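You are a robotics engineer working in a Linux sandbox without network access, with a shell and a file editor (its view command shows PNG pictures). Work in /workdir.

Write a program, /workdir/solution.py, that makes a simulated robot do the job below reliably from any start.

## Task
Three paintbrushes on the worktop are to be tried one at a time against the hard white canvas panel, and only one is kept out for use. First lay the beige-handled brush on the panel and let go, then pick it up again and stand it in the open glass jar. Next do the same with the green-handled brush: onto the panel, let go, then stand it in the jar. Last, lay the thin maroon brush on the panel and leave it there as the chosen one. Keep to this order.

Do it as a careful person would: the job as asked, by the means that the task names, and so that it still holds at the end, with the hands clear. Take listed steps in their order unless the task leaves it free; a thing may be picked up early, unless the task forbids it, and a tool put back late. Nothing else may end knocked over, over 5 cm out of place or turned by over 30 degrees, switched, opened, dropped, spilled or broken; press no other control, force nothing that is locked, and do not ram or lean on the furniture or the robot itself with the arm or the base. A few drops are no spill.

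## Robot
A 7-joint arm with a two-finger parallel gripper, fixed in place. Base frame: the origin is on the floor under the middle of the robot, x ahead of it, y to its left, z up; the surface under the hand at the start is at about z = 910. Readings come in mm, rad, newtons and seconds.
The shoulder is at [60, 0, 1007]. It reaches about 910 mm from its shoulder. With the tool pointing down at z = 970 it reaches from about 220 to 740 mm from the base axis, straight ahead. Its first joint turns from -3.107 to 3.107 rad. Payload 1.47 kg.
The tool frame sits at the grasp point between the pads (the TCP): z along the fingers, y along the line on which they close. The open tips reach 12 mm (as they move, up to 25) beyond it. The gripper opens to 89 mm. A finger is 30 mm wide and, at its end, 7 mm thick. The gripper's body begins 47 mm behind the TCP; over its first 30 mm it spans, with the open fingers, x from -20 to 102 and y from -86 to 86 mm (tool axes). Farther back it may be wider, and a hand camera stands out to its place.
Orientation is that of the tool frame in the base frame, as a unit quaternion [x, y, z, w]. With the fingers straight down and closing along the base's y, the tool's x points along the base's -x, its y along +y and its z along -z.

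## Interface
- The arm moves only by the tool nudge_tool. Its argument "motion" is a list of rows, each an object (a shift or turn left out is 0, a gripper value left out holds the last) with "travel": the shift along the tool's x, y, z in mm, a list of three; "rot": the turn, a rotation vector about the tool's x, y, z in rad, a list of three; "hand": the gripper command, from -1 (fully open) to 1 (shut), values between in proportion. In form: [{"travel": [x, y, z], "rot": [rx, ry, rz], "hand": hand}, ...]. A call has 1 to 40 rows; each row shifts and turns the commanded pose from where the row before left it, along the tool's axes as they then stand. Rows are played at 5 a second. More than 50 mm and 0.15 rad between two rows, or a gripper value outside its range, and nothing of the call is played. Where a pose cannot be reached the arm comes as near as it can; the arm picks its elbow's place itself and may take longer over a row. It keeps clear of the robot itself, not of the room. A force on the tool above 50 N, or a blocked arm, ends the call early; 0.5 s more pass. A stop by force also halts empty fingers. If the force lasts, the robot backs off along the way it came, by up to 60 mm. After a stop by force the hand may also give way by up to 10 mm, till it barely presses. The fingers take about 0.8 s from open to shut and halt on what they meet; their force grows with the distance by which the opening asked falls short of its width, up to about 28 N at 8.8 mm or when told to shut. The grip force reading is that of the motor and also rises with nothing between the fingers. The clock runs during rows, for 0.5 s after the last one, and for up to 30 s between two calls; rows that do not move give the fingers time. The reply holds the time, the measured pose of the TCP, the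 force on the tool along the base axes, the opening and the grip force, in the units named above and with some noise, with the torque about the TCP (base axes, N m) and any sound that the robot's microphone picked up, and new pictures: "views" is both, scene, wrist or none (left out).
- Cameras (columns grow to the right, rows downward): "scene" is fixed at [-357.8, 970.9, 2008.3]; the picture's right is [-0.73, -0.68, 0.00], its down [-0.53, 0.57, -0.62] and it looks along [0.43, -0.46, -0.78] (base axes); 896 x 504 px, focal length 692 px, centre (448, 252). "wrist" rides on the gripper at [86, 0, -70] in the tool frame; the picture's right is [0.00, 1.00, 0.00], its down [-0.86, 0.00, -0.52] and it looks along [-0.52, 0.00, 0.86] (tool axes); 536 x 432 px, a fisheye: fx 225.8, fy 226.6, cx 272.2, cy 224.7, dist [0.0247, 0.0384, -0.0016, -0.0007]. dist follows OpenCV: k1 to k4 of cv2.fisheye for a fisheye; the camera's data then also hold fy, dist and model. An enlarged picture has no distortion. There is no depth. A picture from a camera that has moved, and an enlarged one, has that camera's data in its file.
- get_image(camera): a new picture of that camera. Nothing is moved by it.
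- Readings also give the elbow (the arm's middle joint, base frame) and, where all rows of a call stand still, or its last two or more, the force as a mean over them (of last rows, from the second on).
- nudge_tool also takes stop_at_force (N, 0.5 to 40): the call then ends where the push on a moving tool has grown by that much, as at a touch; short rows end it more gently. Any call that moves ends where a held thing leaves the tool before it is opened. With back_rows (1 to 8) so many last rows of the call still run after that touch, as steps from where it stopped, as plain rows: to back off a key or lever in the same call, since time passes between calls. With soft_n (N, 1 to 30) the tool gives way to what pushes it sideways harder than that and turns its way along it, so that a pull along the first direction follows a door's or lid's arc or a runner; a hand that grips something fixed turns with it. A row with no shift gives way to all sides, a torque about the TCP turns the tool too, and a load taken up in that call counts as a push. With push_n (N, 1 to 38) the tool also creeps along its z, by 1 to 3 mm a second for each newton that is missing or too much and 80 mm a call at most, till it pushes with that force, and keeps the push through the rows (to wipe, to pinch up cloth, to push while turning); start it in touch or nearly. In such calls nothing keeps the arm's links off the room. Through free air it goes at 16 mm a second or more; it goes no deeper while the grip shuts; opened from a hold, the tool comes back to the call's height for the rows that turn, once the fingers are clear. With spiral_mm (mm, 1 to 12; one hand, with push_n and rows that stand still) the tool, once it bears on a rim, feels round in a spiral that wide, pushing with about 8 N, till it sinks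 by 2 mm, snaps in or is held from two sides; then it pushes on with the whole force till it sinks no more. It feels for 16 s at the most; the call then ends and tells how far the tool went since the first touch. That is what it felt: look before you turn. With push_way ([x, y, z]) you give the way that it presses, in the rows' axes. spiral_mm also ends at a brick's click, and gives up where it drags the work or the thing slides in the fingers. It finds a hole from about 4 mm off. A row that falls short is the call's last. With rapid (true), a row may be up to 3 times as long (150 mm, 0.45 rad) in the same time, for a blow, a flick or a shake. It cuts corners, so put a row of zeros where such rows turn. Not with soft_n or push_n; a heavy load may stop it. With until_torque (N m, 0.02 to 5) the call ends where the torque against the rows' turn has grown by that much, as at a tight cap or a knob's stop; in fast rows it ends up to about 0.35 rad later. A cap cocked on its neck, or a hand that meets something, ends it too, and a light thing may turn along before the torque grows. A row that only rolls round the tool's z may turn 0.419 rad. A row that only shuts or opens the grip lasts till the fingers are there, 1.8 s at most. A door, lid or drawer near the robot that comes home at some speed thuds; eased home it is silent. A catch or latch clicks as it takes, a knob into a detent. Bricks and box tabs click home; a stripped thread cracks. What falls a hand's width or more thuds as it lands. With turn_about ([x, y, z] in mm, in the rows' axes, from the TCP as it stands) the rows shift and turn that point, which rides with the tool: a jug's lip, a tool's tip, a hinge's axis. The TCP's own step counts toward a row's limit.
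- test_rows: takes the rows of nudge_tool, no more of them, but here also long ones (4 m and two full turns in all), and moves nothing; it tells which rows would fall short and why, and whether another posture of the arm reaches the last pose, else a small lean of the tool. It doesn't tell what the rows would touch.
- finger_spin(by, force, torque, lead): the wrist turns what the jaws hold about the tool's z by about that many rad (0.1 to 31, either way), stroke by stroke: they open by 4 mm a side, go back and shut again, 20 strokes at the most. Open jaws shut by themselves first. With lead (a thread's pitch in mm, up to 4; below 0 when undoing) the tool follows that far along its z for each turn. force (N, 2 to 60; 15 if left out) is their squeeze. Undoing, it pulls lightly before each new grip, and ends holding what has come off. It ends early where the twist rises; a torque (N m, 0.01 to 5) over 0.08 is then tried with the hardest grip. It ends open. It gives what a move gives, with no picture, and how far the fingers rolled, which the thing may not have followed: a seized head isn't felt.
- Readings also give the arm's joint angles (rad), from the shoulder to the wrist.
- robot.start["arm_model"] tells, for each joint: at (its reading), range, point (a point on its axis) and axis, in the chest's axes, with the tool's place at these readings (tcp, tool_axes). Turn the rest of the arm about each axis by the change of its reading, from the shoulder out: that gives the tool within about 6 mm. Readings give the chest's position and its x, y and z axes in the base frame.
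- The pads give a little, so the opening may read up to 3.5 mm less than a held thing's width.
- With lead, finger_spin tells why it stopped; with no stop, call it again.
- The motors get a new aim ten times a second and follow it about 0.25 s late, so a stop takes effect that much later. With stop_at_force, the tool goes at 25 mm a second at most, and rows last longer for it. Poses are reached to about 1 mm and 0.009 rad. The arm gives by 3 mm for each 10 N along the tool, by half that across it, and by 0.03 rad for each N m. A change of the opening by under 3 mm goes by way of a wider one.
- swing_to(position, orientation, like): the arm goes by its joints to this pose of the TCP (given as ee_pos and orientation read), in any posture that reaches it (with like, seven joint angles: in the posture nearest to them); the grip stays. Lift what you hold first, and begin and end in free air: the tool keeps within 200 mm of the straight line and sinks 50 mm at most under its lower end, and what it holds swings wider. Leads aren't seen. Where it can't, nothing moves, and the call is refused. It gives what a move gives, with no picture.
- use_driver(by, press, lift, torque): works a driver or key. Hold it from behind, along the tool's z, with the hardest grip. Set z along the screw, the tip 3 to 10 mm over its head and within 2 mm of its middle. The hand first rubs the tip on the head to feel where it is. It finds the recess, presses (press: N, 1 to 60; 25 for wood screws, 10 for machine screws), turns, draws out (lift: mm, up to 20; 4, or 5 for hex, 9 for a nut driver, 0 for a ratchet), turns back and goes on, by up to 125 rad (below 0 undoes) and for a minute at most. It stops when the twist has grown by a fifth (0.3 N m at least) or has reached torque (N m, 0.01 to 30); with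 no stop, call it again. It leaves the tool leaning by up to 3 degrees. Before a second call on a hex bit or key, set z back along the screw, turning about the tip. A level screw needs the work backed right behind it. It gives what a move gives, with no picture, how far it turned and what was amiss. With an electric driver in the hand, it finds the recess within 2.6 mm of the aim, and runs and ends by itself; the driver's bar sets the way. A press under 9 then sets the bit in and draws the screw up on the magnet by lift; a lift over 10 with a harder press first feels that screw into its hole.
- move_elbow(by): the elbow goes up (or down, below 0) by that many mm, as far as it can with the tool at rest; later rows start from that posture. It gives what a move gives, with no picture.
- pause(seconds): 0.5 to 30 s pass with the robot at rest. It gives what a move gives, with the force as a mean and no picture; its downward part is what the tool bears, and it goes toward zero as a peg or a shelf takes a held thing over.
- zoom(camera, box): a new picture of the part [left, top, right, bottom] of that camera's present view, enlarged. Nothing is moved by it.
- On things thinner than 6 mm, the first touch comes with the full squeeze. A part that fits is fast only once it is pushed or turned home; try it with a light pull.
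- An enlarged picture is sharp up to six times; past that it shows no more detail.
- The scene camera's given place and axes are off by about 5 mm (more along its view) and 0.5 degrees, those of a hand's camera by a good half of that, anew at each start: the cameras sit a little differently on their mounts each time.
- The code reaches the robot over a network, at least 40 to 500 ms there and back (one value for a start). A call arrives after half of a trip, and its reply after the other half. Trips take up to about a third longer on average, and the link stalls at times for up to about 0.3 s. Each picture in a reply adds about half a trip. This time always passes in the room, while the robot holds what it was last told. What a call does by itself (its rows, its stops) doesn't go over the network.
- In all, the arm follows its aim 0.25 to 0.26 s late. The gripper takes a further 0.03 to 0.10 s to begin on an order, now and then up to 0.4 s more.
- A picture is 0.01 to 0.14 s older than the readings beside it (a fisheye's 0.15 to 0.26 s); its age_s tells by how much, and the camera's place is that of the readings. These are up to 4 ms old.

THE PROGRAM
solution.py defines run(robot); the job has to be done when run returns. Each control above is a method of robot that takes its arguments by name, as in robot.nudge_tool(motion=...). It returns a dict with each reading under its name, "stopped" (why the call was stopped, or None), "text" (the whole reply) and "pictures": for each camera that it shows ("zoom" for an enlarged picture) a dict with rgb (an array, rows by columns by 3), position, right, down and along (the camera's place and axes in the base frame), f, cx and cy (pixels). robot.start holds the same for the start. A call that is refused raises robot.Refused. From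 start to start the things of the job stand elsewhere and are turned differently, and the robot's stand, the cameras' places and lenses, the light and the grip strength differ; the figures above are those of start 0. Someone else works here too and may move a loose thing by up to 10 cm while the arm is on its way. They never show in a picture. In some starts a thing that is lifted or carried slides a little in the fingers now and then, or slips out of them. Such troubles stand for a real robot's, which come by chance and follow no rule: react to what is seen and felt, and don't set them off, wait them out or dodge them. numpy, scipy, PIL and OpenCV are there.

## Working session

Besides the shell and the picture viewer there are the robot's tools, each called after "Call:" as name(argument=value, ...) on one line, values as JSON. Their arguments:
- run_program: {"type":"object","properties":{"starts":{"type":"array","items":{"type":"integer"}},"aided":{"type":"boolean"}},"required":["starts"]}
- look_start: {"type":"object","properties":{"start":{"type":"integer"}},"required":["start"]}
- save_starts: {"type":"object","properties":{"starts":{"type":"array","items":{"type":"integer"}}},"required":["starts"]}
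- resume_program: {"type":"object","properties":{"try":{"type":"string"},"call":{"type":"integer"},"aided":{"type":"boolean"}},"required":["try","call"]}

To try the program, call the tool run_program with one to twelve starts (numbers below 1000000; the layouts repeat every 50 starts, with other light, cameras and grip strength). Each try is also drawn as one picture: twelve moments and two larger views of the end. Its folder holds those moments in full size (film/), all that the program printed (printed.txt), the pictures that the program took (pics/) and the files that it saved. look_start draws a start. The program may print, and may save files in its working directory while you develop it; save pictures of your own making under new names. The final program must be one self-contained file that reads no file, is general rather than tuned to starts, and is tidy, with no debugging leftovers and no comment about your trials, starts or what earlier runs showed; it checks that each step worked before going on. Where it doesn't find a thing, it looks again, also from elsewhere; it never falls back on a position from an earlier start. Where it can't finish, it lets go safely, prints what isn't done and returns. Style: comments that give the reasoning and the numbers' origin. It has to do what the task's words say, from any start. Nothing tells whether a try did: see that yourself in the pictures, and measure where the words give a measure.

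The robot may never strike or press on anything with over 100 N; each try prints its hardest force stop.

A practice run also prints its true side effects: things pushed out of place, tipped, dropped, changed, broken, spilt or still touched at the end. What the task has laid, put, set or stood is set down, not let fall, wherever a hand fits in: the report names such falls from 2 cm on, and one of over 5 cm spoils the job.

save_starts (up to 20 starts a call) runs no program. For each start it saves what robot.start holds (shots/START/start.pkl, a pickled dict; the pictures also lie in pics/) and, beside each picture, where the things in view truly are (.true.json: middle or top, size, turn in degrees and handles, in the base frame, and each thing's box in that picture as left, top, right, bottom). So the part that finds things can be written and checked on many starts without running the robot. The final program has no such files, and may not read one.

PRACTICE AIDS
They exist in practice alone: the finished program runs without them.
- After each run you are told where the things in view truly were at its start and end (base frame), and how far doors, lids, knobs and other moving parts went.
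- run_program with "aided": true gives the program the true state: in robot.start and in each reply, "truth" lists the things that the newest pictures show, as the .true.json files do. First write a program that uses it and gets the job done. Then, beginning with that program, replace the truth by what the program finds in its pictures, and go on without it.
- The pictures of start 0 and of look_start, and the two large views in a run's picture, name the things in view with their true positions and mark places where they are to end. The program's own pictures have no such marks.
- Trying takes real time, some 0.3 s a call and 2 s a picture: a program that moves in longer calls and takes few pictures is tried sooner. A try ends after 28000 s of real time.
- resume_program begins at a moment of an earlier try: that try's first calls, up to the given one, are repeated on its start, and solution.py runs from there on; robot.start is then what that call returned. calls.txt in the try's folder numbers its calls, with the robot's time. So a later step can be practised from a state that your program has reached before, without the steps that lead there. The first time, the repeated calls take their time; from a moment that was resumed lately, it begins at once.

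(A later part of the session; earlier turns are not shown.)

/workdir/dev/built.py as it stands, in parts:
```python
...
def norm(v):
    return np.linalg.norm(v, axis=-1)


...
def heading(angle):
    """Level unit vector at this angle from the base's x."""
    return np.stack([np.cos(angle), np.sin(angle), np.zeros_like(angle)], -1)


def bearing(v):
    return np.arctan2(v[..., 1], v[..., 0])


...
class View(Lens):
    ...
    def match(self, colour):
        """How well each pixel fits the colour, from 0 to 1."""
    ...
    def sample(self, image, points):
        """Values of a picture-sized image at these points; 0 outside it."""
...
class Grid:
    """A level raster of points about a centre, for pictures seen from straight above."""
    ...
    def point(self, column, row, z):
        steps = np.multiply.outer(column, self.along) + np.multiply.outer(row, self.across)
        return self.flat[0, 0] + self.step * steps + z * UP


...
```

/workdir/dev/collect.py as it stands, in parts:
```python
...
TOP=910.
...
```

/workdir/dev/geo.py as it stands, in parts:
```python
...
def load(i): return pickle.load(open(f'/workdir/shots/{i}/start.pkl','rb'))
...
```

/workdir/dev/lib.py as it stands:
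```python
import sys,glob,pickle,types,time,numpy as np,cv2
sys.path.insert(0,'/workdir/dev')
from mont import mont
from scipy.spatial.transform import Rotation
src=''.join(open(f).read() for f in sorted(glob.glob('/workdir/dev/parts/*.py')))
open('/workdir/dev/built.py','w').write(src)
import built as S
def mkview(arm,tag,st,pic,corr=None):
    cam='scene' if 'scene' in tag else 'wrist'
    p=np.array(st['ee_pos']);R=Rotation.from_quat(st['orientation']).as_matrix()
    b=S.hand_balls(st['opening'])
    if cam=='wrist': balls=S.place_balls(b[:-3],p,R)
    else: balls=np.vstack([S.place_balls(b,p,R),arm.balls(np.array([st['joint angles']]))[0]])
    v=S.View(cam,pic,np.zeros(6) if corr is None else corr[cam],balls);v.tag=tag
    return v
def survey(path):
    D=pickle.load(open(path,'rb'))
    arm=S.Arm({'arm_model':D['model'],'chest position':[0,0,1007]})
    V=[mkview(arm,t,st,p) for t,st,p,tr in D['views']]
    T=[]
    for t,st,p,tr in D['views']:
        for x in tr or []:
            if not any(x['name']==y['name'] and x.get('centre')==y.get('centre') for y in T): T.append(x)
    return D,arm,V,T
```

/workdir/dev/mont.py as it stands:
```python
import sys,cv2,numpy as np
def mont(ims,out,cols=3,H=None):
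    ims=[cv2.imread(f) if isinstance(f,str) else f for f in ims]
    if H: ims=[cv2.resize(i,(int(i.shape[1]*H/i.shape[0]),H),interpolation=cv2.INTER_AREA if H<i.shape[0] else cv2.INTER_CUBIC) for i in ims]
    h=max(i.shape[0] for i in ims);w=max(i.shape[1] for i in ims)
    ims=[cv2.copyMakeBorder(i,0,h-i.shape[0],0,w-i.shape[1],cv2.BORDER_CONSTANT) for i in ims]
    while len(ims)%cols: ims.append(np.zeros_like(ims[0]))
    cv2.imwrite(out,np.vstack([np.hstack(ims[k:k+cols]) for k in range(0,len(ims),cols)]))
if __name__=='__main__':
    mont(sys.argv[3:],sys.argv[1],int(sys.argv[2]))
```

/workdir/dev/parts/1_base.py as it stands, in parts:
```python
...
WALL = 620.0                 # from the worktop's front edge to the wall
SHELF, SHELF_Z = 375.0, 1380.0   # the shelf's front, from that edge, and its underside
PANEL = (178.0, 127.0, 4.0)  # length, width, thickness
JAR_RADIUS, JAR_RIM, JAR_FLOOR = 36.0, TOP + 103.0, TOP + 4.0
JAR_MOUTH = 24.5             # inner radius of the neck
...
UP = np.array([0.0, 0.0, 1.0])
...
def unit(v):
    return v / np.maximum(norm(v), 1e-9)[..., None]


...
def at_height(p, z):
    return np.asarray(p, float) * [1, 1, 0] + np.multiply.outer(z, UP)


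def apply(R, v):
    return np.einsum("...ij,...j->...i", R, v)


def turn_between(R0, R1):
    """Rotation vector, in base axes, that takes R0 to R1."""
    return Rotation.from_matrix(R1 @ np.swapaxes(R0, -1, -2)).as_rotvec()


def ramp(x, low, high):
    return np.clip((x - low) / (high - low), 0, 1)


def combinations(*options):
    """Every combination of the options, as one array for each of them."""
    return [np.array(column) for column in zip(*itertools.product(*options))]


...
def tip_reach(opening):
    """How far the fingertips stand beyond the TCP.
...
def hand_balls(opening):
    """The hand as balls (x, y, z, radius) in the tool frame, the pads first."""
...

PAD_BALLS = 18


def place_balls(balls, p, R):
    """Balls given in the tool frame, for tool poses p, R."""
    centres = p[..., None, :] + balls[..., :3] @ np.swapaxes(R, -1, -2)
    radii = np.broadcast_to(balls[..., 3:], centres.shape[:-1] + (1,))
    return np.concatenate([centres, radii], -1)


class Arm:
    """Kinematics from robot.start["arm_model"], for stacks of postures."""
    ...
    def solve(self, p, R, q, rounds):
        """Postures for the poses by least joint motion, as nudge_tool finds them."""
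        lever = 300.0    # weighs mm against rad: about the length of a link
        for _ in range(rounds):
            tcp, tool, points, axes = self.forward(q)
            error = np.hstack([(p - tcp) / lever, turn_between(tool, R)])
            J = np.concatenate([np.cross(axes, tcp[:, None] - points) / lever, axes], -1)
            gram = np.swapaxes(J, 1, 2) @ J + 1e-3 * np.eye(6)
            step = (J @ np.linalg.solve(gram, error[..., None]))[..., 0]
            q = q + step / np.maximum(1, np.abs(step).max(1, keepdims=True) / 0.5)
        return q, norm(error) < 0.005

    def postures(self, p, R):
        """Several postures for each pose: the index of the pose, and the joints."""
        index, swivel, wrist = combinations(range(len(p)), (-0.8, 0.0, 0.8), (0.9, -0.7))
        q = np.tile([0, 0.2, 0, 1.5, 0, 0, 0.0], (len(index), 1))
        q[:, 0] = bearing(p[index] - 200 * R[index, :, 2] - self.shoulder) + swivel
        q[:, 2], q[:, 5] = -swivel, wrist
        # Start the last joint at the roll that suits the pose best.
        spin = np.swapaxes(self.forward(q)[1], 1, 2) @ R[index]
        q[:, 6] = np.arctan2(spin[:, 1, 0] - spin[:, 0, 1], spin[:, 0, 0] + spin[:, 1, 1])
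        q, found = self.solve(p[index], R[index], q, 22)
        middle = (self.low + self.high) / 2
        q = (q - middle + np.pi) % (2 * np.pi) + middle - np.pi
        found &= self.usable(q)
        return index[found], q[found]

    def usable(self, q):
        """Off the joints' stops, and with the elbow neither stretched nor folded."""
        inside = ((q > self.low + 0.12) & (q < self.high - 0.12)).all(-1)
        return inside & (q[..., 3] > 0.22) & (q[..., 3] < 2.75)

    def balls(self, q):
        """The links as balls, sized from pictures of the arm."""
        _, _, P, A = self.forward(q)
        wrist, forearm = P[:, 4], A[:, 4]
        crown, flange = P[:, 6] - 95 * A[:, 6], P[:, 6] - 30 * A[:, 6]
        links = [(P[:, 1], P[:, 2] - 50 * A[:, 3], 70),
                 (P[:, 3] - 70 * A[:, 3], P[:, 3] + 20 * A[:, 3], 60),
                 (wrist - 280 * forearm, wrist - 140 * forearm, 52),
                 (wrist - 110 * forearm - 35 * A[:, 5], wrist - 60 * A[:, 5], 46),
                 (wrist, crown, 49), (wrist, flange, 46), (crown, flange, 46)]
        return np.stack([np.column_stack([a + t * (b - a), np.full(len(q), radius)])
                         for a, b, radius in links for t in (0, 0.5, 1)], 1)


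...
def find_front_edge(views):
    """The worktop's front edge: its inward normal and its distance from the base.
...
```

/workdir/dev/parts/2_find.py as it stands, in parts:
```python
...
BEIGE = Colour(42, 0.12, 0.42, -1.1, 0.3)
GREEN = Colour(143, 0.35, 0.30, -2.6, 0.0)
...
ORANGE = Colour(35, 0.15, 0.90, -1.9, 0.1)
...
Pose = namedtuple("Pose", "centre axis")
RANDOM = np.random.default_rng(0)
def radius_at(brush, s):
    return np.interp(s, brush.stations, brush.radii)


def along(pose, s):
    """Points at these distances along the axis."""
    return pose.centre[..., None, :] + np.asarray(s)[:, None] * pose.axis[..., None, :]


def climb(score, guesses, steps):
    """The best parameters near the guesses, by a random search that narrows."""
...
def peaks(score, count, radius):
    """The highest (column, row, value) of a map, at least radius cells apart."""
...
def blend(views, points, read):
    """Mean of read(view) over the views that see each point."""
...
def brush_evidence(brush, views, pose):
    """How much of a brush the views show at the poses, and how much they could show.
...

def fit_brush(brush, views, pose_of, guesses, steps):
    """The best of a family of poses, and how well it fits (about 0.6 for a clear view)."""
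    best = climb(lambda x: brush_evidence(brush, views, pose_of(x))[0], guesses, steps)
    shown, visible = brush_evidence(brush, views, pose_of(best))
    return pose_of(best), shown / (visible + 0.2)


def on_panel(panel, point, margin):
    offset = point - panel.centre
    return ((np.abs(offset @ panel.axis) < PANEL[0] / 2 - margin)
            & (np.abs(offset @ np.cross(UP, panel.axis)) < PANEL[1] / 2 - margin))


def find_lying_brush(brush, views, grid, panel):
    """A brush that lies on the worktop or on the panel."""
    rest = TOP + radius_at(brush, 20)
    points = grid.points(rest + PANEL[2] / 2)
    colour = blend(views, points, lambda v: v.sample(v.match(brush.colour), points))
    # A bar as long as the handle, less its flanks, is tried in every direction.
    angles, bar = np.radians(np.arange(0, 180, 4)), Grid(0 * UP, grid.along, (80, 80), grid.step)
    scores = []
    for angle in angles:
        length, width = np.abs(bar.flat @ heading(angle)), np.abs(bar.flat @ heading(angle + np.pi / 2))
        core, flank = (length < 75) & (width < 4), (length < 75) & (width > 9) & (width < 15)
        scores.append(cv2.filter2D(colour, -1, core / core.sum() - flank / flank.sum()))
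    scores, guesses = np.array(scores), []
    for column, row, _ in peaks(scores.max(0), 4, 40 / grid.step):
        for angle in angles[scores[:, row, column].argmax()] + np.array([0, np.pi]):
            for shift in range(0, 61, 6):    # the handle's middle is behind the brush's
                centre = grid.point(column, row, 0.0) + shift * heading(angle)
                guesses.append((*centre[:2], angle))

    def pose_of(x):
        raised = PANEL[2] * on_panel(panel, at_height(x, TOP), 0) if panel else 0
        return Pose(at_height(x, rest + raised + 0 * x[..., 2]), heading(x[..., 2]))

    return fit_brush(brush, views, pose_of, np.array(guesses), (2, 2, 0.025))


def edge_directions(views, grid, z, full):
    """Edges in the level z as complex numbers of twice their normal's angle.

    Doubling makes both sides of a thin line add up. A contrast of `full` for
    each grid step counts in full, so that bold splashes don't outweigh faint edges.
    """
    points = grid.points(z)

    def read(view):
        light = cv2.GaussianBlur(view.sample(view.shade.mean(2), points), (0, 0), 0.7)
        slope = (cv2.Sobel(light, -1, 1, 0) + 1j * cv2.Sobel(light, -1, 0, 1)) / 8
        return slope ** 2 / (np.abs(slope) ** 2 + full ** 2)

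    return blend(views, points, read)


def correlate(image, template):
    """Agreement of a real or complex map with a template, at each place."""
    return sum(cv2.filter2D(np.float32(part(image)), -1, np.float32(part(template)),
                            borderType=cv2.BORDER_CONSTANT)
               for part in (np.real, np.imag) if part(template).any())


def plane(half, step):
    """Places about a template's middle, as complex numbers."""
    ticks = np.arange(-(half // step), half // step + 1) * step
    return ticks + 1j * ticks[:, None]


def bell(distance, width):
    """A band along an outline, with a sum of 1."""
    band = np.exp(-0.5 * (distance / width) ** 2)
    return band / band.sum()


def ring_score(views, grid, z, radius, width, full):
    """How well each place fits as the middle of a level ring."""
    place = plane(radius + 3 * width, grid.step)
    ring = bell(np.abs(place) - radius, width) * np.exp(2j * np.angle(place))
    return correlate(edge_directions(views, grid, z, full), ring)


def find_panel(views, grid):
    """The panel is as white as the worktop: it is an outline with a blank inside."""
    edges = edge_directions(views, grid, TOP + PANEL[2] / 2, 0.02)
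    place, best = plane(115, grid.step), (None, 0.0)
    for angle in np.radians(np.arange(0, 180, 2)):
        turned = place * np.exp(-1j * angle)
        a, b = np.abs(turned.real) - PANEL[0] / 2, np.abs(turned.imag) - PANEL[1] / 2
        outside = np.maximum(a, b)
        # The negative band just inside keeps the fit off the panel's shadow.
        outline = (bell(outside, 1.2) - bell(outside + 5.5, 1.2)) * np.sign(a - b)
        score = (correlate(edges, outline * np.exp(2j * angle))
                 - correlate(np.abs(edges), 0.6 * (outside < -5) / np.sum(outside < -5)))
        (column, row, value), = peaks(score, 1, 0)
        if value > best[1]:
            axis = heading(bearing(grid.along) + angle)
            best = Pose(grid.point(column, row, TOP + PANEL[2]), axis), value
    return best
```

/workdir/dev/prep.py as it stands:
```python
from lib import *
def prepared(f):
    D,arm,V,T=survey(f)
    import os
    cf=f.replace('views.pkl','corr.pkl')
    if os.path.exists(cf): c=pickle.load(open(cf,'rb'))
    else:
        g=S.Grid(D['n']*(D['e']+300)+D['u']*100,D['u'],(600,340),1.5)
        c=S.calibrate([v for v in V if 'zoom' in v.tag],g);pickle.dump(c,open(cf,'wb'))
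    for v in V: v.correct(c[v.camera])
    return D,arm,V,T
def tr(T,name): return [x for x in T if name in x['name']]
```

View /workdir/dev/m.png

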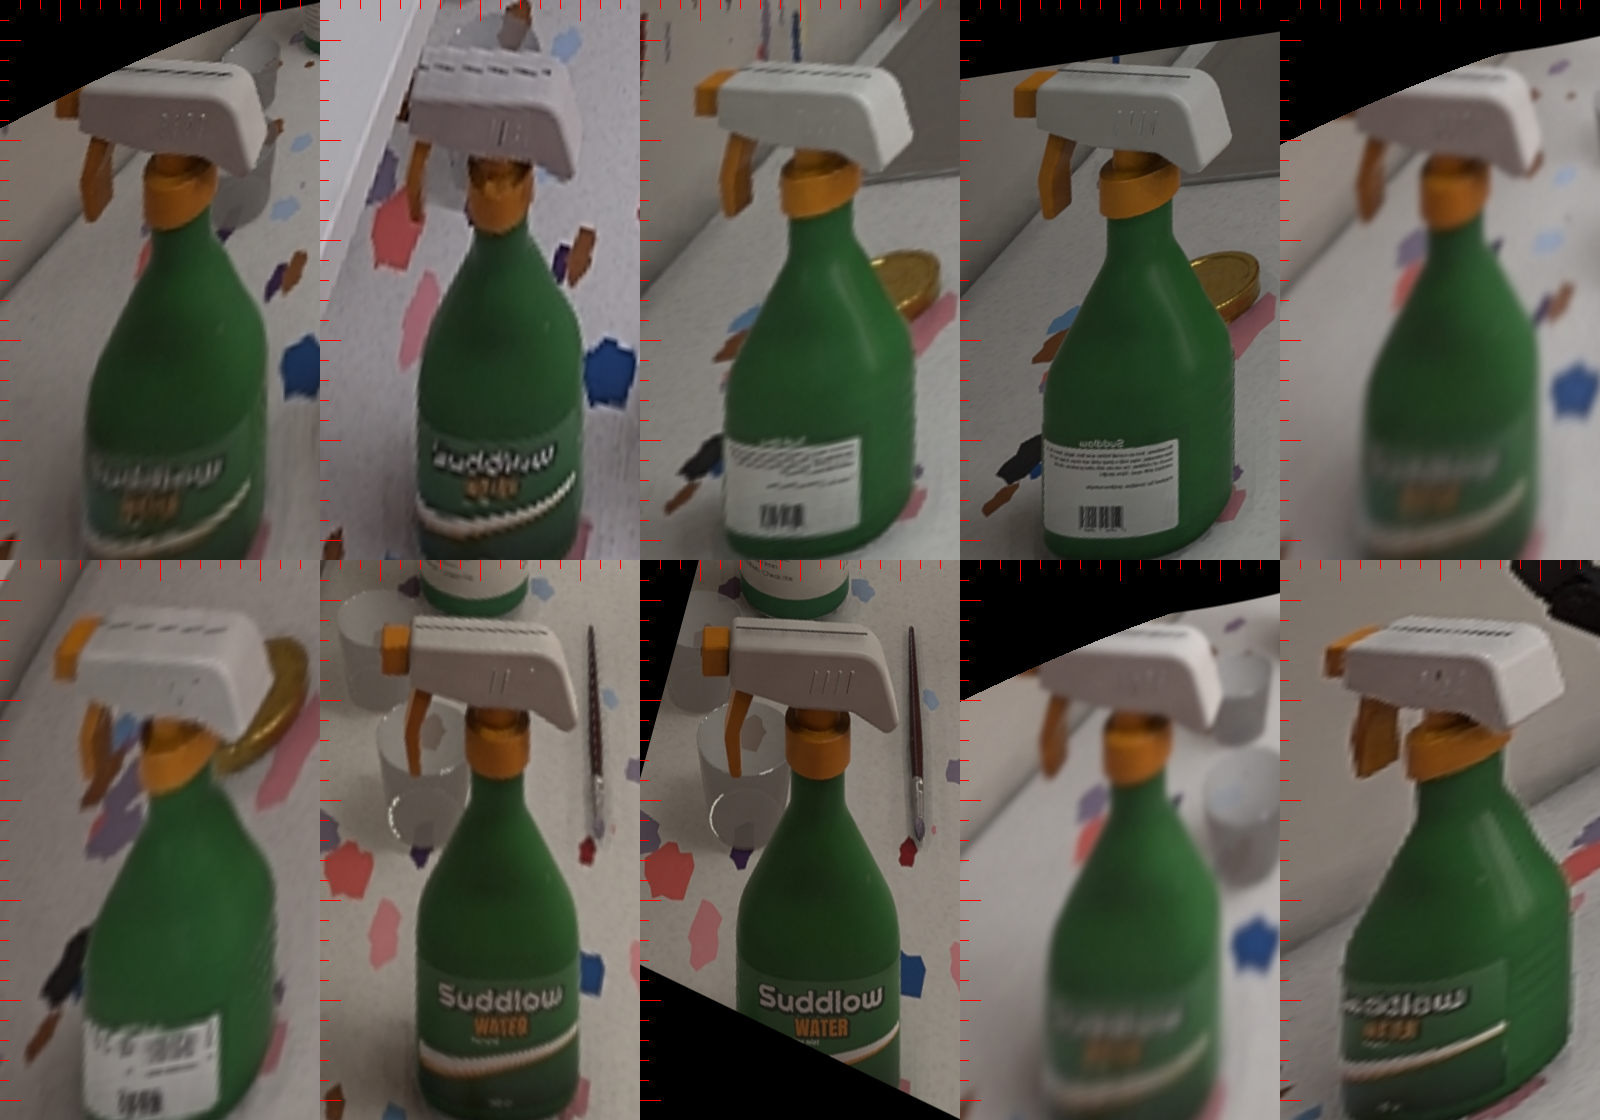

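```bash
cd /workdir/dev; python - <<'E'
s=open('parts/2_find.py').read()
i=s.index('def edge_directions');j=s.index('def correlate')
s=s[:i]+'''def edge_directions(views, grid, z, full, thin_lines=False):
    """Edges in the level z as complex numbers of twice their normal's angle.

    Doubling makes both sides of a line add up. A contrast of `full` for each
    grid step counts in full, so that bold splashes don't outweigh faint edges.
    """
    points = grid.points(z)

    def read(view):
        light = view.sample(view.shade.mean(2), points)
        if thin_lines:
            disc = cv2.getStructuringElement(cv2.MORPH_ELLIPSE, (5, 5))
            light = cv2.morphologyEx(light, cv2.MORPH_BLACKHAT, disc)
        light = cv2.GaussianBlur(light, (0, 0), 0.7)
        slope = (cv2.Sobel(light, -1, 1, 0) + 1j * cv2.Sobel(light, -1, 0, 1)) / 8
        return slope ** 2 / (np.abs(slope) ** 2 + full ** 2)

    return blend(views, points, read)


'''+s[j:]
i=s.index('def ring_score');j=s.index('def find_panel')
s=s[:i]+'''def ring_score(views, grid, rings, full, thin_lines):
    """How well each place fits as the middle of level rings, given as (height, radius)."""
    place = plane(40, grid.step)
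    return np.mean([correlate(edge_directions(views, grid, TOP + height, full, thin_lines),
                              bell(np.abs(place) - radius, 1.4) * np.exp(2j * np.angle(place)))
                    for height, radius in rings], 0)


def find_jar(views, grid):
    """The glass shows as thin dark rings at its rim and at the bead below it."""
    (column, row, value), = peaks(ring_score(views, grid, ((102, 26), (88, 28)), 0.04, True), 1, 0)
    return grid.point(column, row, TOP), value


'''+s[j:]
s+='''

def colour_at(views, colour, points):
    return blend(views, points, lambda view: view.sample(view.match(colour), points))


def column_score(views, grid, slices):
    """How well each place fits a stack of discs, given as (colour, height, radius)."""
    place, score = plane(40, grid.step), 1
    for colour, height, radius in slices:
        disc = np.abs(place) < radius
        score = score * correlate(colour_at(views, colour, grid.points(TOP + height)), disc / disc.sum())
    return np.maximum(score, 0) ** (1 / len(slices))


def cylinder(centre, radius, bottom, top):
    """An upright obstacle, with its heights counted from the worktop."""
    return (*centre[:2], radius, TOP + bottom, TOP + top)


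def find_bystanders(views, grid, jar):
    """Cylinders around the things that stand higher than a fingertip."""
    cylinders, taken = [], [jar]

    def claim(score, least):
        # Two things can't stand within 55 mm of each other.
        for place in taken:
            score = score * (norm(grid.points(TOP) - place) > 55)
        (column, row, value), = peaks(score, 1, 0)
        print('%.2f' % value, end=' ')
        if value > least:
            taken.append(grid.point(column, row, TOP))
        return taken[-1:] if value > least else []

    for mister in claim(column_score(views, grid, ((GREEN, 70, 25), (GREEN, 100, 25),
                                                   (GREEN, 130, 14), (ORANGE, 162, 14))), 0.2):
        # Its orange trigger and nozzle tell which way its flat body and head lie.
        ways = heading(np.radians(np.arange(0, 360, 5)))
        marks = [colour_at(views, ORANGE, mister + out * ways + height * UP)
                 for out, height in ((42, 162), (42, 175), (40, 186), (52, 214))]
        way = ways[np.argmax(cv2.blur(np.sum(marks, 0), (1, 3)))]
        cylinders += [cylinder(mister + out * way, 28, 0, 120) for out in (-14, 14)]
        cylinders += [cylinder(mister + out * way, 21, 120, 226) for out in (-24, -2, 20, 42)]
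    for pump in claim(column_score(views, grid, ((GREEN, 90, 40), (GREEN, 115, 40))), 0.2):
        # Its white spout can't be told from the wall, so it gets room on all sides.
        cylinders += [cylinder(pump, 48, 0, 200), cylinder(pump, 78, 165, 200)]
    for stamp in claim(column_score(views, grid, ((BEIGE, 15, 14), (BEIGE, 62, 12))), 0.2):
        cylinders += [cylinder(stamp, 35, 0, 25), cylinder(stamp, 20, 0, 80)]
    cups = ring_score(views, grid, ((52, 30), (1, 22)), 0.02, False)
    for cup in claim(cups, 0.15) + claim(cups, 0.15):
        cylinders.append(cylinder(cup, 32, 0, 53))
    return cylinders
'''
s=s.replace('''    points = grid.points(rest + PANEL[2] / 2)
    colour = blend(views, points, lambda v: v.sample(v.match(brush.colour), points))
''','''    colour = colour_at(views, brush.colour, grid.points(rest + PANEL[2] / 2))
''')
open('parts/2_find.py','w').write(s)
E
cat > t19.py <<'E'
from prep import *
for f in sorted(glob.glob('/workdir/runs/00[56]*/views.pkl'))[::-1]:
    D,arm,V,T=prepared(f)
    g=S.Grid(D['n']*(D['e']+290)+D['u']*100,D['u'],(520,330),1.5)
    t=time.time()
    print(f.split('/')[-2],end=' ')
    jar,q=S.find_jar(V,g)
    C=np.array(S.find_bystanders(V,g,jar))
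    def err(p,name,off=0):
        L=[x for x in T if x['name']==name]
        return min(S.norm((np.array(x['centre'])+off*S.heading(np.radians(x['yaw'])))[:2]-p[:2]) for x in L) if L else -1
    m=[x for x in T if x['name']=='water mister'][0]
    print('| jar %.2f %.0f mister %.0f a%.0f pump %.0f stamp %.0f cups %s  t%.1f'%(q,err(jar,'glass jar'),err((C[0]+C[1])/2,'water mister',9),(np.degrees(S.bearing(C[0]-C[1]))-m['yaw']+180)%360-180,err(C[6],'green paint pump'),err(C[8],'rubber stamp'),[round(err(c,'mixing cup')) for c in C[10:]],time.time()-t),flush=True)
E
python t19.py
```

```text
006_start9 0.64 0.73 0.79 0.44 0.41 | jar 0.32 2 mister 5 a-5 pump 4 stamp 4 cups [1, 1]  t9.2
006_start7 0.68 0.75 0.78 0.36 0.34 | jar 0.27 2 mister 4 a-5 pump 11 stamp 1 cups [2, 3]  t8.4
006_start65 0.81 0.66 0.78 0.36 0.33 | jar 0.24 1 mister 3 a-5 pump 9 stamp 1 cups [3, 3]  t7.7
006_start63 0.61 0.77 0.72 0.36 0.32 | jar 0.31 2 mister 2 a-0 pump 9 stamp 3 cups [2, 2]  t7.4
006_start62 0.59 0.78 0.80 0.43 0.41 | jar 0.35 1 mister 3 a10 pump 9 stamp 4 cups [2, 3]  t8.9
006_start61 0.36 0.59 0.77 0.35 0.33 | jar 0.42 2 mister 4 a70 pump 10 stamp 5 cups [1, 2]  t7.4
006_start55 0.74 0.75 0.79 0.49 0.44 | jar 0.41 2 mister 3 a10 pump 7 stamp 1 cups [1, 2]  t7.1
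006_start53 0.58 0.42 0.81 0.41 0.35 | jar 0.39 2 mister 9 a75 pump 9 stamp 3 cups [2, 2]  t7.1
006_start51 0.64 0.74 0.63 0.38 0.27 | jar 0.28 2 mister 3 a-5 pump 7 stamp 4 cups [2, 1]  t8.7
006_start0 0.59 0.71 0.78 0.38 0.33 | jar 0.43 2 mister 6 a105 pump 12 stamp 4 cups [4, 4]  t8.6
005_start8 0.68 0.82 0.72 0.44 0.42 | jar 0.37 1 mister 1 a10 pump 10 stamp 5 cups [2, 2]  t6.5
005_start7 0.62 0.80 0.69 0.33 0.32 | jar 0.26 1 mister 6 a-10 pump 10 stamp 9 cups [3, 3]  t6.3
005_start6 0.71 0.65 0.81 0.42 0.33 | jar 0.37 2 mister 3 a-10 pump 5 stamp 2 cups [1, 0]  t6.3
005_start4 0.65 0.79 0.73 0.43 0.40 | jar 0.37 1 mister 3 a10 pump 9 stamp 3 cups [2, 2]  t6.5
005_start2 0.59 0.82 0.76 0.47 0.46 | jar 0.45 2 mister 5 a5 pump 10 stamp 6 cups [2, 1]  t6.7
005_start19 0.37 0.84 0.57 0.34 0.29 | jar 0.35 3 mister 12 a90 pump 14 stamp 3 cups [1, 2]  t6.7
005_start18 0.63 0.83 0.77 0.46 0.41 | jar 0.36 3 mister 3 a5 pump 10 stamp 2 cups [2, 2]  t6.7
005_start17 0.31 0.45 0.74 0.32 0.30 | jar 0.41 3 mister 13 a70 pump 14 stamp 10 cups [4, 5]  t7.2
005_start16 0.57 0.75 0.70 0.43 0.36 | jar 0.20 0 mister 5 a-10 pump 13 stamp 5 cups [3, 3]  t6.9
005_start14 0.67 0.79 0.74 0.41 0.37 | jar 0.39 2 mister 3 a-5 pump 9 stamp 5 cups [2, 2]  t6.0
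005_start10 0.61 0.78 0.72 0.28 0.27 | jar 0.25 2 mister 4 a-0 pump 8 stamp 3 cups [2, 2]  t5.9
005_start0 0.57 0.78 0.76 0.37 0.30 | jar 0.43 0 mister 7 a100 pump 17 stamp 4 cups [4, 4]  t6.3
```

```bash
cd /workdir/dev; python - <<'E'
s=open('parts/2_find.py').read()
s=s.replace("        print('%.2f' % value, end=' ')\n","")
s=s.replace('''def edge_directions(views''','''def find_held_brush(brush, views, grasp, p, R):
    """How a brush sits in the fingers now, in the tool frame.

    Between the flat pads it can slide, shift and pivot in the tool's x-z plane.
    """
    grip = grasp.centre + ((PAD - grasp.centre) @ grasp.axis) * grasp.axis
    normal = np.cross([0, 1, 0], grasp.axis)

    def in_hand(x):
        slide, shift, pivot, aside = np.moveaxis(x[..., None], -2, 0)
        axis = np.cos(pivot) * grasp.axis + np.sin(pivot) * normal
        reach = slide + (grasp.centre - grip) @ grasp.axis
        return Pose(grip + shift * normal + reach * axis + aside * [0, 1, 0], axis)

    def pose_of(x):
        return Pose(p + in_hand(x).centre @ R.T, in_hand(x).axis @ R.T)

    # The hand's camera lies in that plane and hardly sees a pivot. Where the
    # scene camera doesn't either, a slight pull keeps the grasp as it was.
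    def score(x):
        return brush_evidence(brush, views, pose_of(x))[0] - 0.03 * norm(x / (15, 4, 0.08, 3))

    guesses = np.column_stack(combinations(range(-48, 49, 6), (0,), np.arange(-12, 13) * 0.04, (0,)))
    best = climb(score, guesses, (2, 1, 0.015, 0.7))
    return in_hand(best * (1, 1, 1, 0)), brush_quality(brush, views, pose_of(best))


def find_standing_brush(brush, views, jar):
    """A brush with its tail on the jar's floor and its handle through the mouth."""
    def within(offset, radius):
        return offset * np.minimum(1, radius / (norm(offset) + 1e-9))[..., None]

    def pose_of(x):
        level = np.eye(2, 3)
        tail = at_height(jar, JAR_FLOOR) + within(x[..., :2], JAR_RADIUS - 3) @ level
        axis = unit(at_height(jar, JAR_RIM) + within(x[..., 2:], JAR_MOUTH - 2) @ level - tail)
        return Pose(tail - brush.stations[0] * axis, axis)

    a, b = combinations(*[np.radians(np.arange(0, 360, 10))] * 2)
    guesses = np.hstack([29 * heading(a)[:, :2], 18 * heading(b)[:, :2]])
    best = climb(lambda x: brush_evidence(brush, views, pose_of(x))[0], guesses, (4, 4, 2, 2))
    return pose_of(best), brush_quality(brush, views, pose_of(best))


def edge_directions(views''')
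i=s.index('def fit_brush');j=s.index('def on_panel')
s=s[:i]+'''def brush_quality(brush, views, pose):
    """The share of the visible brush that fits: about 0.6 in clear views."""
    shown, visible = brush_evidence(brush, views, pose)
    return shown / (visible + 0.2)


'''+s[j:]
s=s.replace('''    return fit_brush(brush, views, pose_of, np.array(guesses), (2, 2, 0.025))
''','''    best = climb(lambda x: brush_evidence(brush, views, pose_of(x))[0],
                 np.array(guesses), (2, 2, 0.025))
    return pose_of(best), brush_quality(brush, views, pose_of(best))
''')
open('parts/2_find.py','w').write(s)
s=open('parts/1_base.py').read()
s=s.replace("PAD_BALLS = 18\n","PAD_BALLS = 18\nPAD = np.array([0.0, 0.0, 18.0])   # where the pads hold what they took off a surface\n")
s=s.replace('''        """Postures for the poses by least joint motion, as nudge_tool finds them."""''','''        """Postures for the poses by least joint motion, as nudge_tool finds them.

        With R = None the tool may turn as it likes.
        """''')
s=s.replace("turn_between(tool, R)])","turn_between(tool, tool if R is None else R)])")
s=s.replace('''axes], -1)
            gram''','''axes], -1)
            if R is None:
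                J[..., 3:] *= 0.1
            gram''')
open('parts/1_base.py','w').write(s)
E
cat > parts/3_plan.py <<'E'


# ----------------------------------------------------------------------------
# Planning. Many ways to do a step are checked against the room, and the one
# with the most space and the least motion is taken.
# ----------------------------------------------------------------------------

HOVER = 90.0     # the hand waits this high over a grasp; its camera then sees a whole brush
SPREAD = 32.0    # opening around a handle: 9 mm to spare on each side of the thickest


def corner_gap(a, b):
    """Signed distance to the region where both a and b are below 0."""
    return np.hypot(np.maximum(a, 0), np.maximum(b, 0)) + np.minimum(np.maximum(a, b), 0)


def cylinder_gap(balls, cylinders):
    """The least distance of each set of balls from upright cylinders."""
    x, y, z, radius = np.moveaxis(balls.astype(np.float32), -1, 0)
    gap = np.full(x.shape[:-1], 500.0)
    for cx, cy, size, bottom, top in np.float32(cylinders):
        outside = corner_gap(np.hypot(x - cx, y - cy) - size, np.maximum(bottom - z, z - top))
        gap = np.minimum(gap, (outside - radius).min(-1))
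    return gap


def brush_balls(brush, pose):
    s = np.linspace(brush.stations[0], brush.stations[-1], 19)
    centres = along(pose, s)
    radii = np.broadcast_to(radius_at(brush, s)[:, None], centres.shape[:-1] + (1,))
    return np.concatenate([centres, radii], -1)


def shortfall(gap, least, ample):
    """A cost that grows from 0 to 1 as a gap shrinks, and is endless below the least."""
    return np.where(gap < least, np.inf, ramp(gap, ample, least) ** 2)


def pick_from(stack, index):
    return Pose(stack.centre[index], stack.axis[index])


def grasps(brush, stations, tilts, camera_sides):
    """Ways to hold a lying brush, as its poses in the tool frame.

    A positive tilt points the fingers toward the tail, and camera side 1 puts
    the camera there. The fingertips' lowest corner stays 1 mm off the surface.
    """
    s, tilt, side = (c[:, None] for c in combinations(stations, np.radians(tilts), camera_sides))
    x, _, z = np.eye(3)
    axis = -side * np.cos(tilt) * x - np.sin(tilt) * z
    up = side * np.sin(tilt) * x - np.cos(tilt) * z
    corner = -15 * side * np.sign(tilt) * x + tip_reach(SPREAD) * z
    return Pose(corner + (radius_at(brush, 20) - 1) * up - s * axis, axis)


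def tool_pose(grasp, pose, side):
    """The tool's pose that brings a held brush to a pose, with the hand on the given side."""
    def frame(axis, toward):
        third = unit(np.cross(axis, toward))
        return np.stack(np.broadcast_arrays(axis, np.cross(third, axis), third), -1)

    R = frame(pose.axis, side) @ np.swapaxes(frame(grasp.axis, -UP), -1, -2)
    return pose.centre - apply(R, grasp.centre), R


def panel_pose(brush, panel, diagonal):
    """A brush along one of the panel's diagonals (0 to 3), the only lines of 218 mm.

    The thin brush fits. A flat one is shifted so that its bristles, which bear
    on the surface, are on the panel and only its raised tail sticks out.
    """
    corner = np.arctan2(PANEL[1], PANEL[0])
    axis = heading(bearing(panel.axis) + corner * (-1) ** diagonal + np.pi * (diagonal // 2))
    shift = max(brush.stations[-1] - 104, 0)
    return Pose(panel.centre + radius_at(brush, 20) * UP - shift * axis, axis)


# A way into the jar: the level direction in which the hand points, the brush's
# lean toward that direction, and how far to the side of the middle it passes.
Entry = namedtuple("Entry", "azimuth lean aside")


def jar_pose(brush, jar, entry):
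    """The brush on the jar's floor, the side its hand is on, and where it crosses the rim.

    It goes in along its own leaning axis, so that it has only a little way to
    tip, in a known direction, when it is let go.
    """
    forward, lean = heading(entry.azimuth), np.asarray(entry.lean)[..., None]
    axis = np.cos(lean) * UP + np.sin(lean) * forward
    # The rim is crossed off its middle, which leaves the tail room on the floor.
    mouth = (at_height(jar, JAR_RIM) + 25 * lean * forward
             + np.asarray(entry.aside)[..., None] * np.cross(UP, forward))
    tail = mouth - (JAR_RIM - JAR_FLOOR) / np.cos(lean) * axis
    return Pose(tail - brush.stations[0] * axis, axis), -forward, mouth


JAR_STROKE = 145.0   # from the jar's floor to where the tail waits 40 mm over the rim
WITHDRAWAL = 70.0    # back along the fingers, clear of a standing brush

# For each way to do a step: the index of the choice, the posture to start in, the cost.
Ways = namedtuple("Ways", "choice q cost")


class Room:
    """The furniture and the things as last seen, and plans that keep clear of them."""

    def __init__(self, arm, inward, edge):
        self.arm, self.inward, self.edge = arm, inward, edge
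        self.along = np.cross(UP, inward)
        self.panel = self.jar = None
        self.brushes = {}
        # Until the survey is done, the whole worktop counts as filled up to 235 mm.
        self.bystanders = [cylinder(inward * (edge + 5000), 5000, 0, 235)]

    def depth(self, points):
        return points @ self.inward - self.edge

    def place(self, aside, depth, z):
        return aside * self.along + (self.edge + depth) * self.inward + z * UP

    def obstacles(self, without, jar=True):
        cylinders = list(self.bystanders)
        if jar and self.jar is not None:
            cylinders += [cylinder(self.jar, JAR_RADIUS, 0, 85), cylinder(self.jar, 30, 85, 103)]
        for brush, pose in self.brushes.items():
            if brush != without:
                cylinders += [(x, y, r + 1, z - r, z + r) for x, y, z, r in brush_balls(brush, pose)]
        return cylinders

    def gap(self, balls, cylinders, touching=0):
        """Distance from the room. The first `touching` balls may meet the worktop."""
        depth, z = self.depth(balls[..., :3]), balls[..., 2]
        worktop = corner_gap(-depth, z - TOP)
        worktop[..., :touching] = np.inf
        fixed = np.min([worktop, corner_gap(SHELF - depth, SHELF_Z - z), WALL - depth], 0)
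        return np.minimum((fixed - balls[..., 3]).min(-1), cylinder_gap(balls, cylinders))

    def arm_gap(self, q, hand, cylinders):
        """The links' distance from the room, and the hand's from the robot's own body."""
        links = self.arm.balls(q)
        outer = np.concatenate([links[:, 12:], hand], 1)
        column = [(*self.arm.shoulder[:2], 70, 0, self.arm.shoulder[2] + 60)]
        upper = (norm(outer[:, :, None, :3] - links[:, None, :3, :3])
                 - outer[:, :, None, 3] - links[:, None, :3, 3]).min((1, 2))
        return np.min([self.gap(links, cylinders), cylinder_gap(outer, column), upper], 0)

    def ways(self, brush, points, R, cost):
        """The postures in which the tool, turned as R, can follow each row of points."""
        cylinders, balls = self.obstacles(brush), hand_balls(SPREAD)
        # The wrist is 247 mm behind the TCP and gets at most 730 mm from the shoulder.
        near = norm(points - 247 * R[:, None, :, 2] - self.arm.shoulder).max(1) < 730
        choice = np.flatnonzero(near & np.isfinite(cost))
        hand = place_balls(balls, points[choice], R[choice, None])
        cost = cost.copy()
        cost[choice] += 3 * shortfall(self.gap(hand, cylinders, PAD_BALLS).min(1), 3, 25)
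        choice = choice[np.isfinite(cost[choice])]
        if not len(choice):
            return Ways(choice, np.zeros((0, 7)), np.zeros(0))
        index, start = self.arm.postures(points[choice, 0], R[choice])
        choice, q, cost = choice[index], start, cost[choice[index]]
        for p in np.swapaxes(points[choice], 0, 1) if len(choice) else []:
            q, found = self.arm.solve(p, R[choice], q, 4)
            gap = self.arm_gap(q, place_balls(balls[PAD_BALLS:], p, R[choice]), cylinders)
            slack = np.where(found, self.arm.slack(q), -1)
            cost = cost + (2 * shortfall(gap, 15, 60) + 2 * shortfall(slack, 0, 0.4)) / points.shape[1]
        good = np.isfinite(cost)
        return Ways(choice[good], start[good], cost[good])

    def ways_down(self, brush, grasp, pose):
        """Ways to come straight down to lying poses, with or for the brush."""
        p, R = tool_pose(grasp, pose, UP)
        points = p[:, None] + np.linspace(HOVER, 0, 4)[:, None] * UP
        return self.ways(brush, points, R, np.zeros(len(p)))

    def ways_to_lay(self, brush, grasp):
        """Ways onto the panel, for each grasp and diagonal."""
        which, diagonal = combinations(range(len(grasp.centre)), range(4))
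        pose = panel_pose(brush, self.panel, diagonal)
        ways = self.ways_down(brush, pick_from(grasp, which), pose)
        cost = 3 * shortfall(cylinder_gap(brush_balls(brush, pose), self.obstacles(brush)), 2, 25)
        return (ways._replace(choice=which[ways.choice], cost=ways.cost + cost[ways.choice]),
                diagonal[ways.choice])

    def ways_to_stand(self, brush, grasp):
        """Ways into the jar, for each grasp and entry."""
        outward = bearing(self.jar - self.arm.shoulder)
        shared = any(pose.axis[2] > 0.5 for pose in self.brushes.values())
        entry = Entry(*combinations(outward + np.radians(np.arange(-135, 136, 15)),
                                    np.radians((-18, -10, 10, 16)), (-11, 0, 11) if shared else (0,)))
        pose, side, mouth = jar_pose(brush, self.jar, entry)
        stroke = np.linspace(JAR_STROKE, 0, 5)[:, None] * pose.axis[:, None]
        moving = brush_balls(brush, Pose(pose.centre[:, None] + stroke, pose.axis[:, None]))
        cost = (3 * shortfall(self.gap(moving, self.obstacles(brush, jar=False), 19).min(1), 0, 12)
                + shortfall(JAR_MOUTH - 7 - norm((mouth - self.jar)[:, :2]), 2, 14)
                + 0.5 * (entry.lean < 0))    # a brush that leans away tips out of the fingers
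        which, way = combinations(range(len(grasp.centre)), range(len(cost)))
        p, R = tool_pose(pick_from(grasp, which), pick_from(pose, way), side[way])
        back = -WITHDRAWAL * np.array([[0.5], [1.0]]) * R[:, None, :, 2]
        ways = self.ways(brush, p[:, None] + np.concatenate([stroke[way], back], 1), R, cost[way])
        return ways._replace(choice=which[ways.choice]), Entry(*np.array(entry)[:, way[ways.choice]])

    def route(self, start, goal, balls, held):
        """Postures to swing through, each reached in a straight line of the joints."""
        cylinders = self.obstacles(held)

        def gap(q):
            hand = place_balls(balls, *self.arm.forward(q)[:2])
            return np.minimum(self.gap(hand, cylinders), self.arm_gap(q, hand, cylinders) - 10)

        ends = np.array([start, goal])
        (first, last), spare = self.arm.forward(ends)[0], gap(ends) - 2
        for stops in (0, 1, 2, 3, 3, 5, 5):
            count, t = 100 if stops else 1, np.linspace(0, 1, stops + 2)[:, None]
            arch = np.sqrt(np.maximum(4 * t * (1 - t), 0))
            lift = (RANDOM.uniform(0, 250, (count, 1, 1)) * UP
                    + RANDOM.normal(0, 25 * stops, (count, 1, 3)) * [1, 1, 0])
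            q = start + t * (goal - start) + arch * RANDOM.normal(0, 0.1 * stops, (count, 1, 7))
            aim = first + t * (last - first) + arch * lift
            q = self.arm.solve(aim.reshape(-1, 3), None, q.reshape(-1, 7), 6)[0].reshape(q.shape)
            q[:, 0], q[:, -1] = start, goal
            share = np.linspace(0, 1, 80 // (stops + 1))[:, None]
            path = q[:, :-1, None] + share * np.diff(q, axis=1)[:, :, None]
            tcp = self.arm.forward(path.reshape(-1, 7))[0].reshape(path.shape[:-1] + (3,))
            # swing_to takes another way if the tool strays 200 mm or sinks 50 mm.
            line = tcp[:, :, :1] + share * (tcp[:, :, -1:] - tcp[:, :, :1])
            good = ((norm(tcp - line) < 130)
                    & (tcp[..., 2] > line[..., 2].min(2, keepdims=True) - 30)).all((1, 2))
            good &= (self.arm.slack(q[:, 1:-1]) > 0).all(1)
            cost = norm(np.diff(q, axis=1)).sum(1)
            if held:
                # Low and over the worktop, a brush that slips can be picked up again.
                good &= self.depth(tcp).min((1, 2)) > min(60, self.depth(first), self.depth(last)) - 20
                cost += tcp[..., 2].mean((1, 2)) / 100
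            # 25 mm are kept, or near an end as much as that end has.
            for k in np.flatnonzero(good)[np.argsort(cost[good])]:
                samples = path[k].reshape(-1, 7)
                need = np.min(spare + 60 * norm(samples[:, None] - ends) ** 2, 1)
                if (gap(samples) > np.minimum(need, 25)).all():
                    return q[k, 1:]
        return None


def best_chain(q, first, second):
    """The cheapest way to go on from posture q by a first and a second way with one grasp."""
    if not len(first.cost) or not len(second.cost):
        return np.full(len(first.cost), np.inf)
    travel = np.where(first.choice[:, None] == second.choice,
                      effort(first.q[:, None], second.q) + second.cost, np.inf)
    return (0 if q is None else 0.3 * effort(q, first.q)) + first.cost + travel.min(1)


def effort(q0, q1):
    """The cost of a swing; the last joint only spins the hand and counts less."""
    return 0.4 * norm((q1 - q0) * [1, 1, 1, 1, 1, 1, 0.5])
E
python - <<'E'
s=open('/workdir/dev/parts/1_base.py').read()
i=s.index('    def usable');j=s.index('    def balls')
s=s[:i]+'''    def slack(self, q):
        """How far the joints are from their stops, and the elbow from stretched or folded."""
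        stops = np.minimum(q - self.low, self.high - q).min(-1) - 0.12
        return np.minimum(stops, np.minimum(q[..., 3] - 0.22, 2.75 - q[..., 3]))

'''+s[j:]
s=s.replace("found &= self.usable(q)","found &= self.slack(q) > 0")
open('/workdir/dev/parts/1_base.py','w').write(s)
E
cat > t20.py <<'E'
from lib import *
import json
def truth(s):
    st=pickle.load(open(f'/workdir/shots/{s}/start.pkl','rb'))
    T=[]
    for f in glob.glob(f'/workdir/shots/{s}/**/*.true.json',recursive=True):
        J=json.load(open(f));J=J if isinstance(J,list) else J.get('things',J)
        for x in J:
            if not any(x['name']==y['name'] and x.get('centre')==y.get('centre') for y in T): T.append(x)
    return st,T
def room_of(s,oriented=True):
    st,T=truth(s);arm=S.Arm(st)
    V=[mkview(arm,c,st,st['pictures'][c]) for c in('scene','wrist')]
    room=S.Room(arm,*S.find_front_edge(V));room.bystanders=[];flat=[]
    for x in T:
        if 'centre' not in x or 'yaw' not in x: continue
        c=np.array(x['centre']);d=S.heading(np.radians(x['yaw']));n=x['name'];cy=S.cylinder
        if n=='glass jar': room.jar=S.at_height(c,910.)
        if 'canvas' in n: room.panel=S.Pose(S.at_height(c,914.),np.cross(S.UP,d))
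        if n=='flat paintbrush': flat.append(S.Pose(c,d))
        if 'maroon' in n: room.brushes[S.MAROON_BRUSH]=S.Pose(c,d)
        if n=='water mister':
            m=c+9*d
            room.bystanders+=([cy(m-o*d,28,0,120) for o in(-14,14)]+[cy(m-o*d,21,120,226) for o in(-24,-2,20,42)]) if oriented else [cy(m,44,0,226),cy(m,62,150,226)]
        if n=='green paint pump': room.bystanders+=[cy(c,54,0,200),cy(c,82,165,200)]
        if n=='rubber stamp': room.bystanders+=[cy(c,35,0,25),cy(c,20,0,80)]
        if n=='mixing cup': room.bystanders+=[cy(c,32,0,53)]
    for b,p in zip((S.BEIGE_BRUSH,S.GREEN_BRUSH),flat): room.brushes[b]=p
    return st,room
if __name__=='__main__':
  for s in range(20):
    out='%2d'%s
    for oriented in (True,False):
        st,room=room_of(s,oriented)
        if room.jar is None: out+=' no jar';break
        t=time.time();B=S.BEIGE_BRUSH
        G=S.grasps(B,(20,35,46),(20,35,45),(1,))
        w,e=room.ways_to_stand(B,G)
        if oriented: out+=' jar r%.0f d%.0f'%(S.norm((room.jar-room.arm.shoulder)[:2]),room.depth(room.jar))
        out+=' | n%d'%len(w.cost)
        if len(w.cost):
            k=np.argmin(w.cost);out+=' c%.1f g%d az%.0f lean%.0f'%(w.cost[k],w.choice[k],np.degrees(e.azimuth[k]-S.bearing(room.jar-room.arm.shoulder)),np.degrees(e.lean[k]))
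            if oriented: out+=' q%s t%.1f'%(w.q[k].round(1),time.time()-t)
    print(out,flush=True)
E
python t20.py
```

```text
 0 no jar
 1 no jar
 2 no jar
 3 no jar
 4 jar r514 d280 | n1552 c0.0 g3 az30 lean10 q[-0.8  0.1  0.8  1.6 -2.3 -0.9 -1.2] t0.8 | n1552 c0.0 g3 az30 lean10
 5 no jar
 6 no jar
 7 no jar
 8 no jar
 9 jar r601 d196 | n1396 c0.0 g3 az45 lean10 q[0.2 0.1 1.  1.7 1.  1.  1.8] t0.5 | n1396 c0.0 g3 az45 lean10
10 jar r587 d139 | n1456 c0.0 g3 az45 lean10 q[ 0.2 -0.   1.   1.7  1.1  1.   1.7] t0.7 | n1456 c0.0 g3 az45 lean10
11 no jar
12 jar r731 d367 | n651 c0.0 g3 az-45 lean10 q[ 1.3  0.6  0.4  1.  -1.2  1.2 -1.9] t0.3 | n578 c0.0 g3 az-45 lean10
13 no jar
14 no jar
15 no jar
16 jar r769 d359 | n619 c0.0 g3 az-15 lean10 q[-0.6  0.5  0.4  1.1 -0.9  0.6 -2.4] t0.3 | n619 c0.0 g3 az-15 lean10
17 jar r751 d364 | n675 c0.0 g3 az15 lean10 q[ 1.6  0.5 -0.4  1.3  0.9  0.5  2.3] t0.3 | n675 c0.0 g3 az15 lean10
18 jar r552 d264 | n1586 c0.0 g3 az-45 lean10 q[ 0.2 -0.2  0.9  1.9 -0.8  0.9 -1.8] t0.7 | n1586 c0.0 g3 az-45 lean10
19 jar r682 d325 | n877 c0.0 g3 az45 lean10 q[0.3 0.5 1.  1.4 0.5 0.8 2. ] t0.4 | n871 c0.0 g3 az-15 lean10
```

```bash
cd /workdir/dev; python - <<'E'
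s=open('t20.py').read()
i=s.index('    T=[]');j=s.index('    return st,T')
s=s[:i]+'''    f=(glob.glob(f'/workdir/runs/006_start{s}/views.pkl')+glob.glob(f'/workdir/runs/006_start{s+50}/views.pkl')+glob.glob(f'/workdir/runs/005_start{s}/views.pkl'))[0]
    D=pickle.load(open(f,'rb'));T=[]
    for v in D['views']:
        for x in v[3] or []:
            if not any(x['name']==y['name'] and x.get('centre')==y.get('centre') for y in T): T.append(x)
    st=dict(D['views'][0][1],pictures={'scene':D['views'][0][2],'wrist':D['views'][1][2]},arm_model=D['model'])
'''+s[j:]
open('t20.py','w').write(s)
E
python t20.py
```

```text
 0 jar r597 d316 | n1318 c0.0 g3 az-45 lean10 q[ 0.6  0.   0.8  1.7 -1.1  1.  -1.7] t0.7 | n1129 c0.3 g1 az15 lean10
 1 jar r748 d352 | n647 c0.0 g3 az-45 lean10 q[ 1.3  0.7  0.4  0.8 -1.2  1.2 -1.9] t0.3 | n599 c0.0 g3 az-45 lean10
 2 jar r716 d289 | n808 c0.0 g3 az-15 lean10 q[ 1.1  0.3  0.5  1.5 -0.9  0.5 -2.3] t0.4 | n763 c0.0 g3 az-15 lean10
 3 jar r742 d327 | n668 c0.0 g3 az15 lean10 q[1.2 0.4 0.2 1.4 0.5 0.4 2.5] t0.3 | n668 c0.0 g3 az15 lean10
 4 jar r514 d280 | n1552 c0.0 g3 az30 lean10 q[-0.8  0.1  0.8  1.6 -2.3 -0.9 -1.2] t0.8 | n1552 c0.0 g3 az30 lean10
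 5 jar r798 d327 | n463 c0.0 g3 az-15 lean10 q[ 1.2  0.7  0.4  0.9 -0.9  0.7 -2.4] t0.3 | n463 c0.0 g3 az-15 lean10
 6 jar r744 d331 | n681 c0.0 g3 az-30 lean10 q[ 1.1  0.5  0.4  1.2 -1.1  0.8 -2. ] t0.3 | n648 c0.0 g3 az-30 lean10
 7 jar r840 d573 | n9 c1.4 g7 az45 lean-18 q[0.6 0.8 0.3 0.8 1.  1.  1.8] t0.1 | n0
 8 jar r640 d295 | n1127 c0.0 g3 az-15 lean10 q[ 0.6  0.   0.8  1.8 -0.8  0.4 -2.3] t0.6 | n1127 c0.0 g3 az-15 lean10
 9 jar r601 d196 | n1385 c0.0 g3 az45 lean10 q[0.2 0.1 1.  1.7 1.  1.  1.8] t0.5 | n1382 c0.0 g3 az45 lean10
10 jar r587 d139 | n1456 c0.0 g3 az45 lean10 q[ 0.2 -0.   1.   1.7  1.1  1.   1.7] t0.7 | n1456 c0.0 g3 az45 lean10
11 jar r770 d350 | n590 c0.0 g3 az-30 lean10 q[ 1.2  0.6  0.4  1.  -1.1  0.9 -2.1] t0.3 | n536 c0.0 g3 az-30 lean10
12 jar r731 d367 | n653 c0.0 g3 az-15 lean10 q[ 1.1  0.4  0.4  1.4 -0.9  0.5 -2.3] t0.3 | n580 c0.0 g3 az-15 lean10
13 jar r774 d346 | n583 c0.0 g3 az-15 lean10 q[ 1.1  0.6  0.4  1.1 -0.9  0.6 -2.4] t0.3 | n583 c0.0 g3 az-15 lean10
14 jar r634 d333 | n1226 c0.0 g3 az-45 lean10 q[ 0.7  0.2  0.6  1.5 -1.2  1.1 -1.7] t0.6 | n1031 c0.2 g2 az15 lean10
15 jar r813 d392 | n407 c0.0 g3 az-15 lean10 q[ 1.3  0.8  0.4  0.7 -0.8  0.7 -2.5] t0.2 | n392 c0.0 g3 az-15 lean10
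16 jar r769 d359 | n592 c0.0 g3 az-15 lean10 q[-0.6  0.5  0.4  1.1 -0.9  0.6 -2.4] t0.3 | n592 c0.0 g3 az-15 lean10
17 jar r751 d364 | n572 c0.0 g3 az15 lean10 q[ 1.6  0.5 -0.4  1.3  0.9  0.5  2.3] t0.3 | n471 c0.0 g3 az-30 lean10
18 jar r552 d264 | n1535 c0.0 g3 az-45 lean10 q[ 0.2 -0.2  0.9  1.9 -0.8  0.9 -1.8] t0.8 | n1535 c0.0 g3 az-45 lean10
19 jar r682 d325 | n877 c0.0 g3 az45 lean10 q[0.3 0.5 1.  1.4 0.5 0.8 2. ] t0.5 | n871 c0.0 g3 az-15 lean10
```

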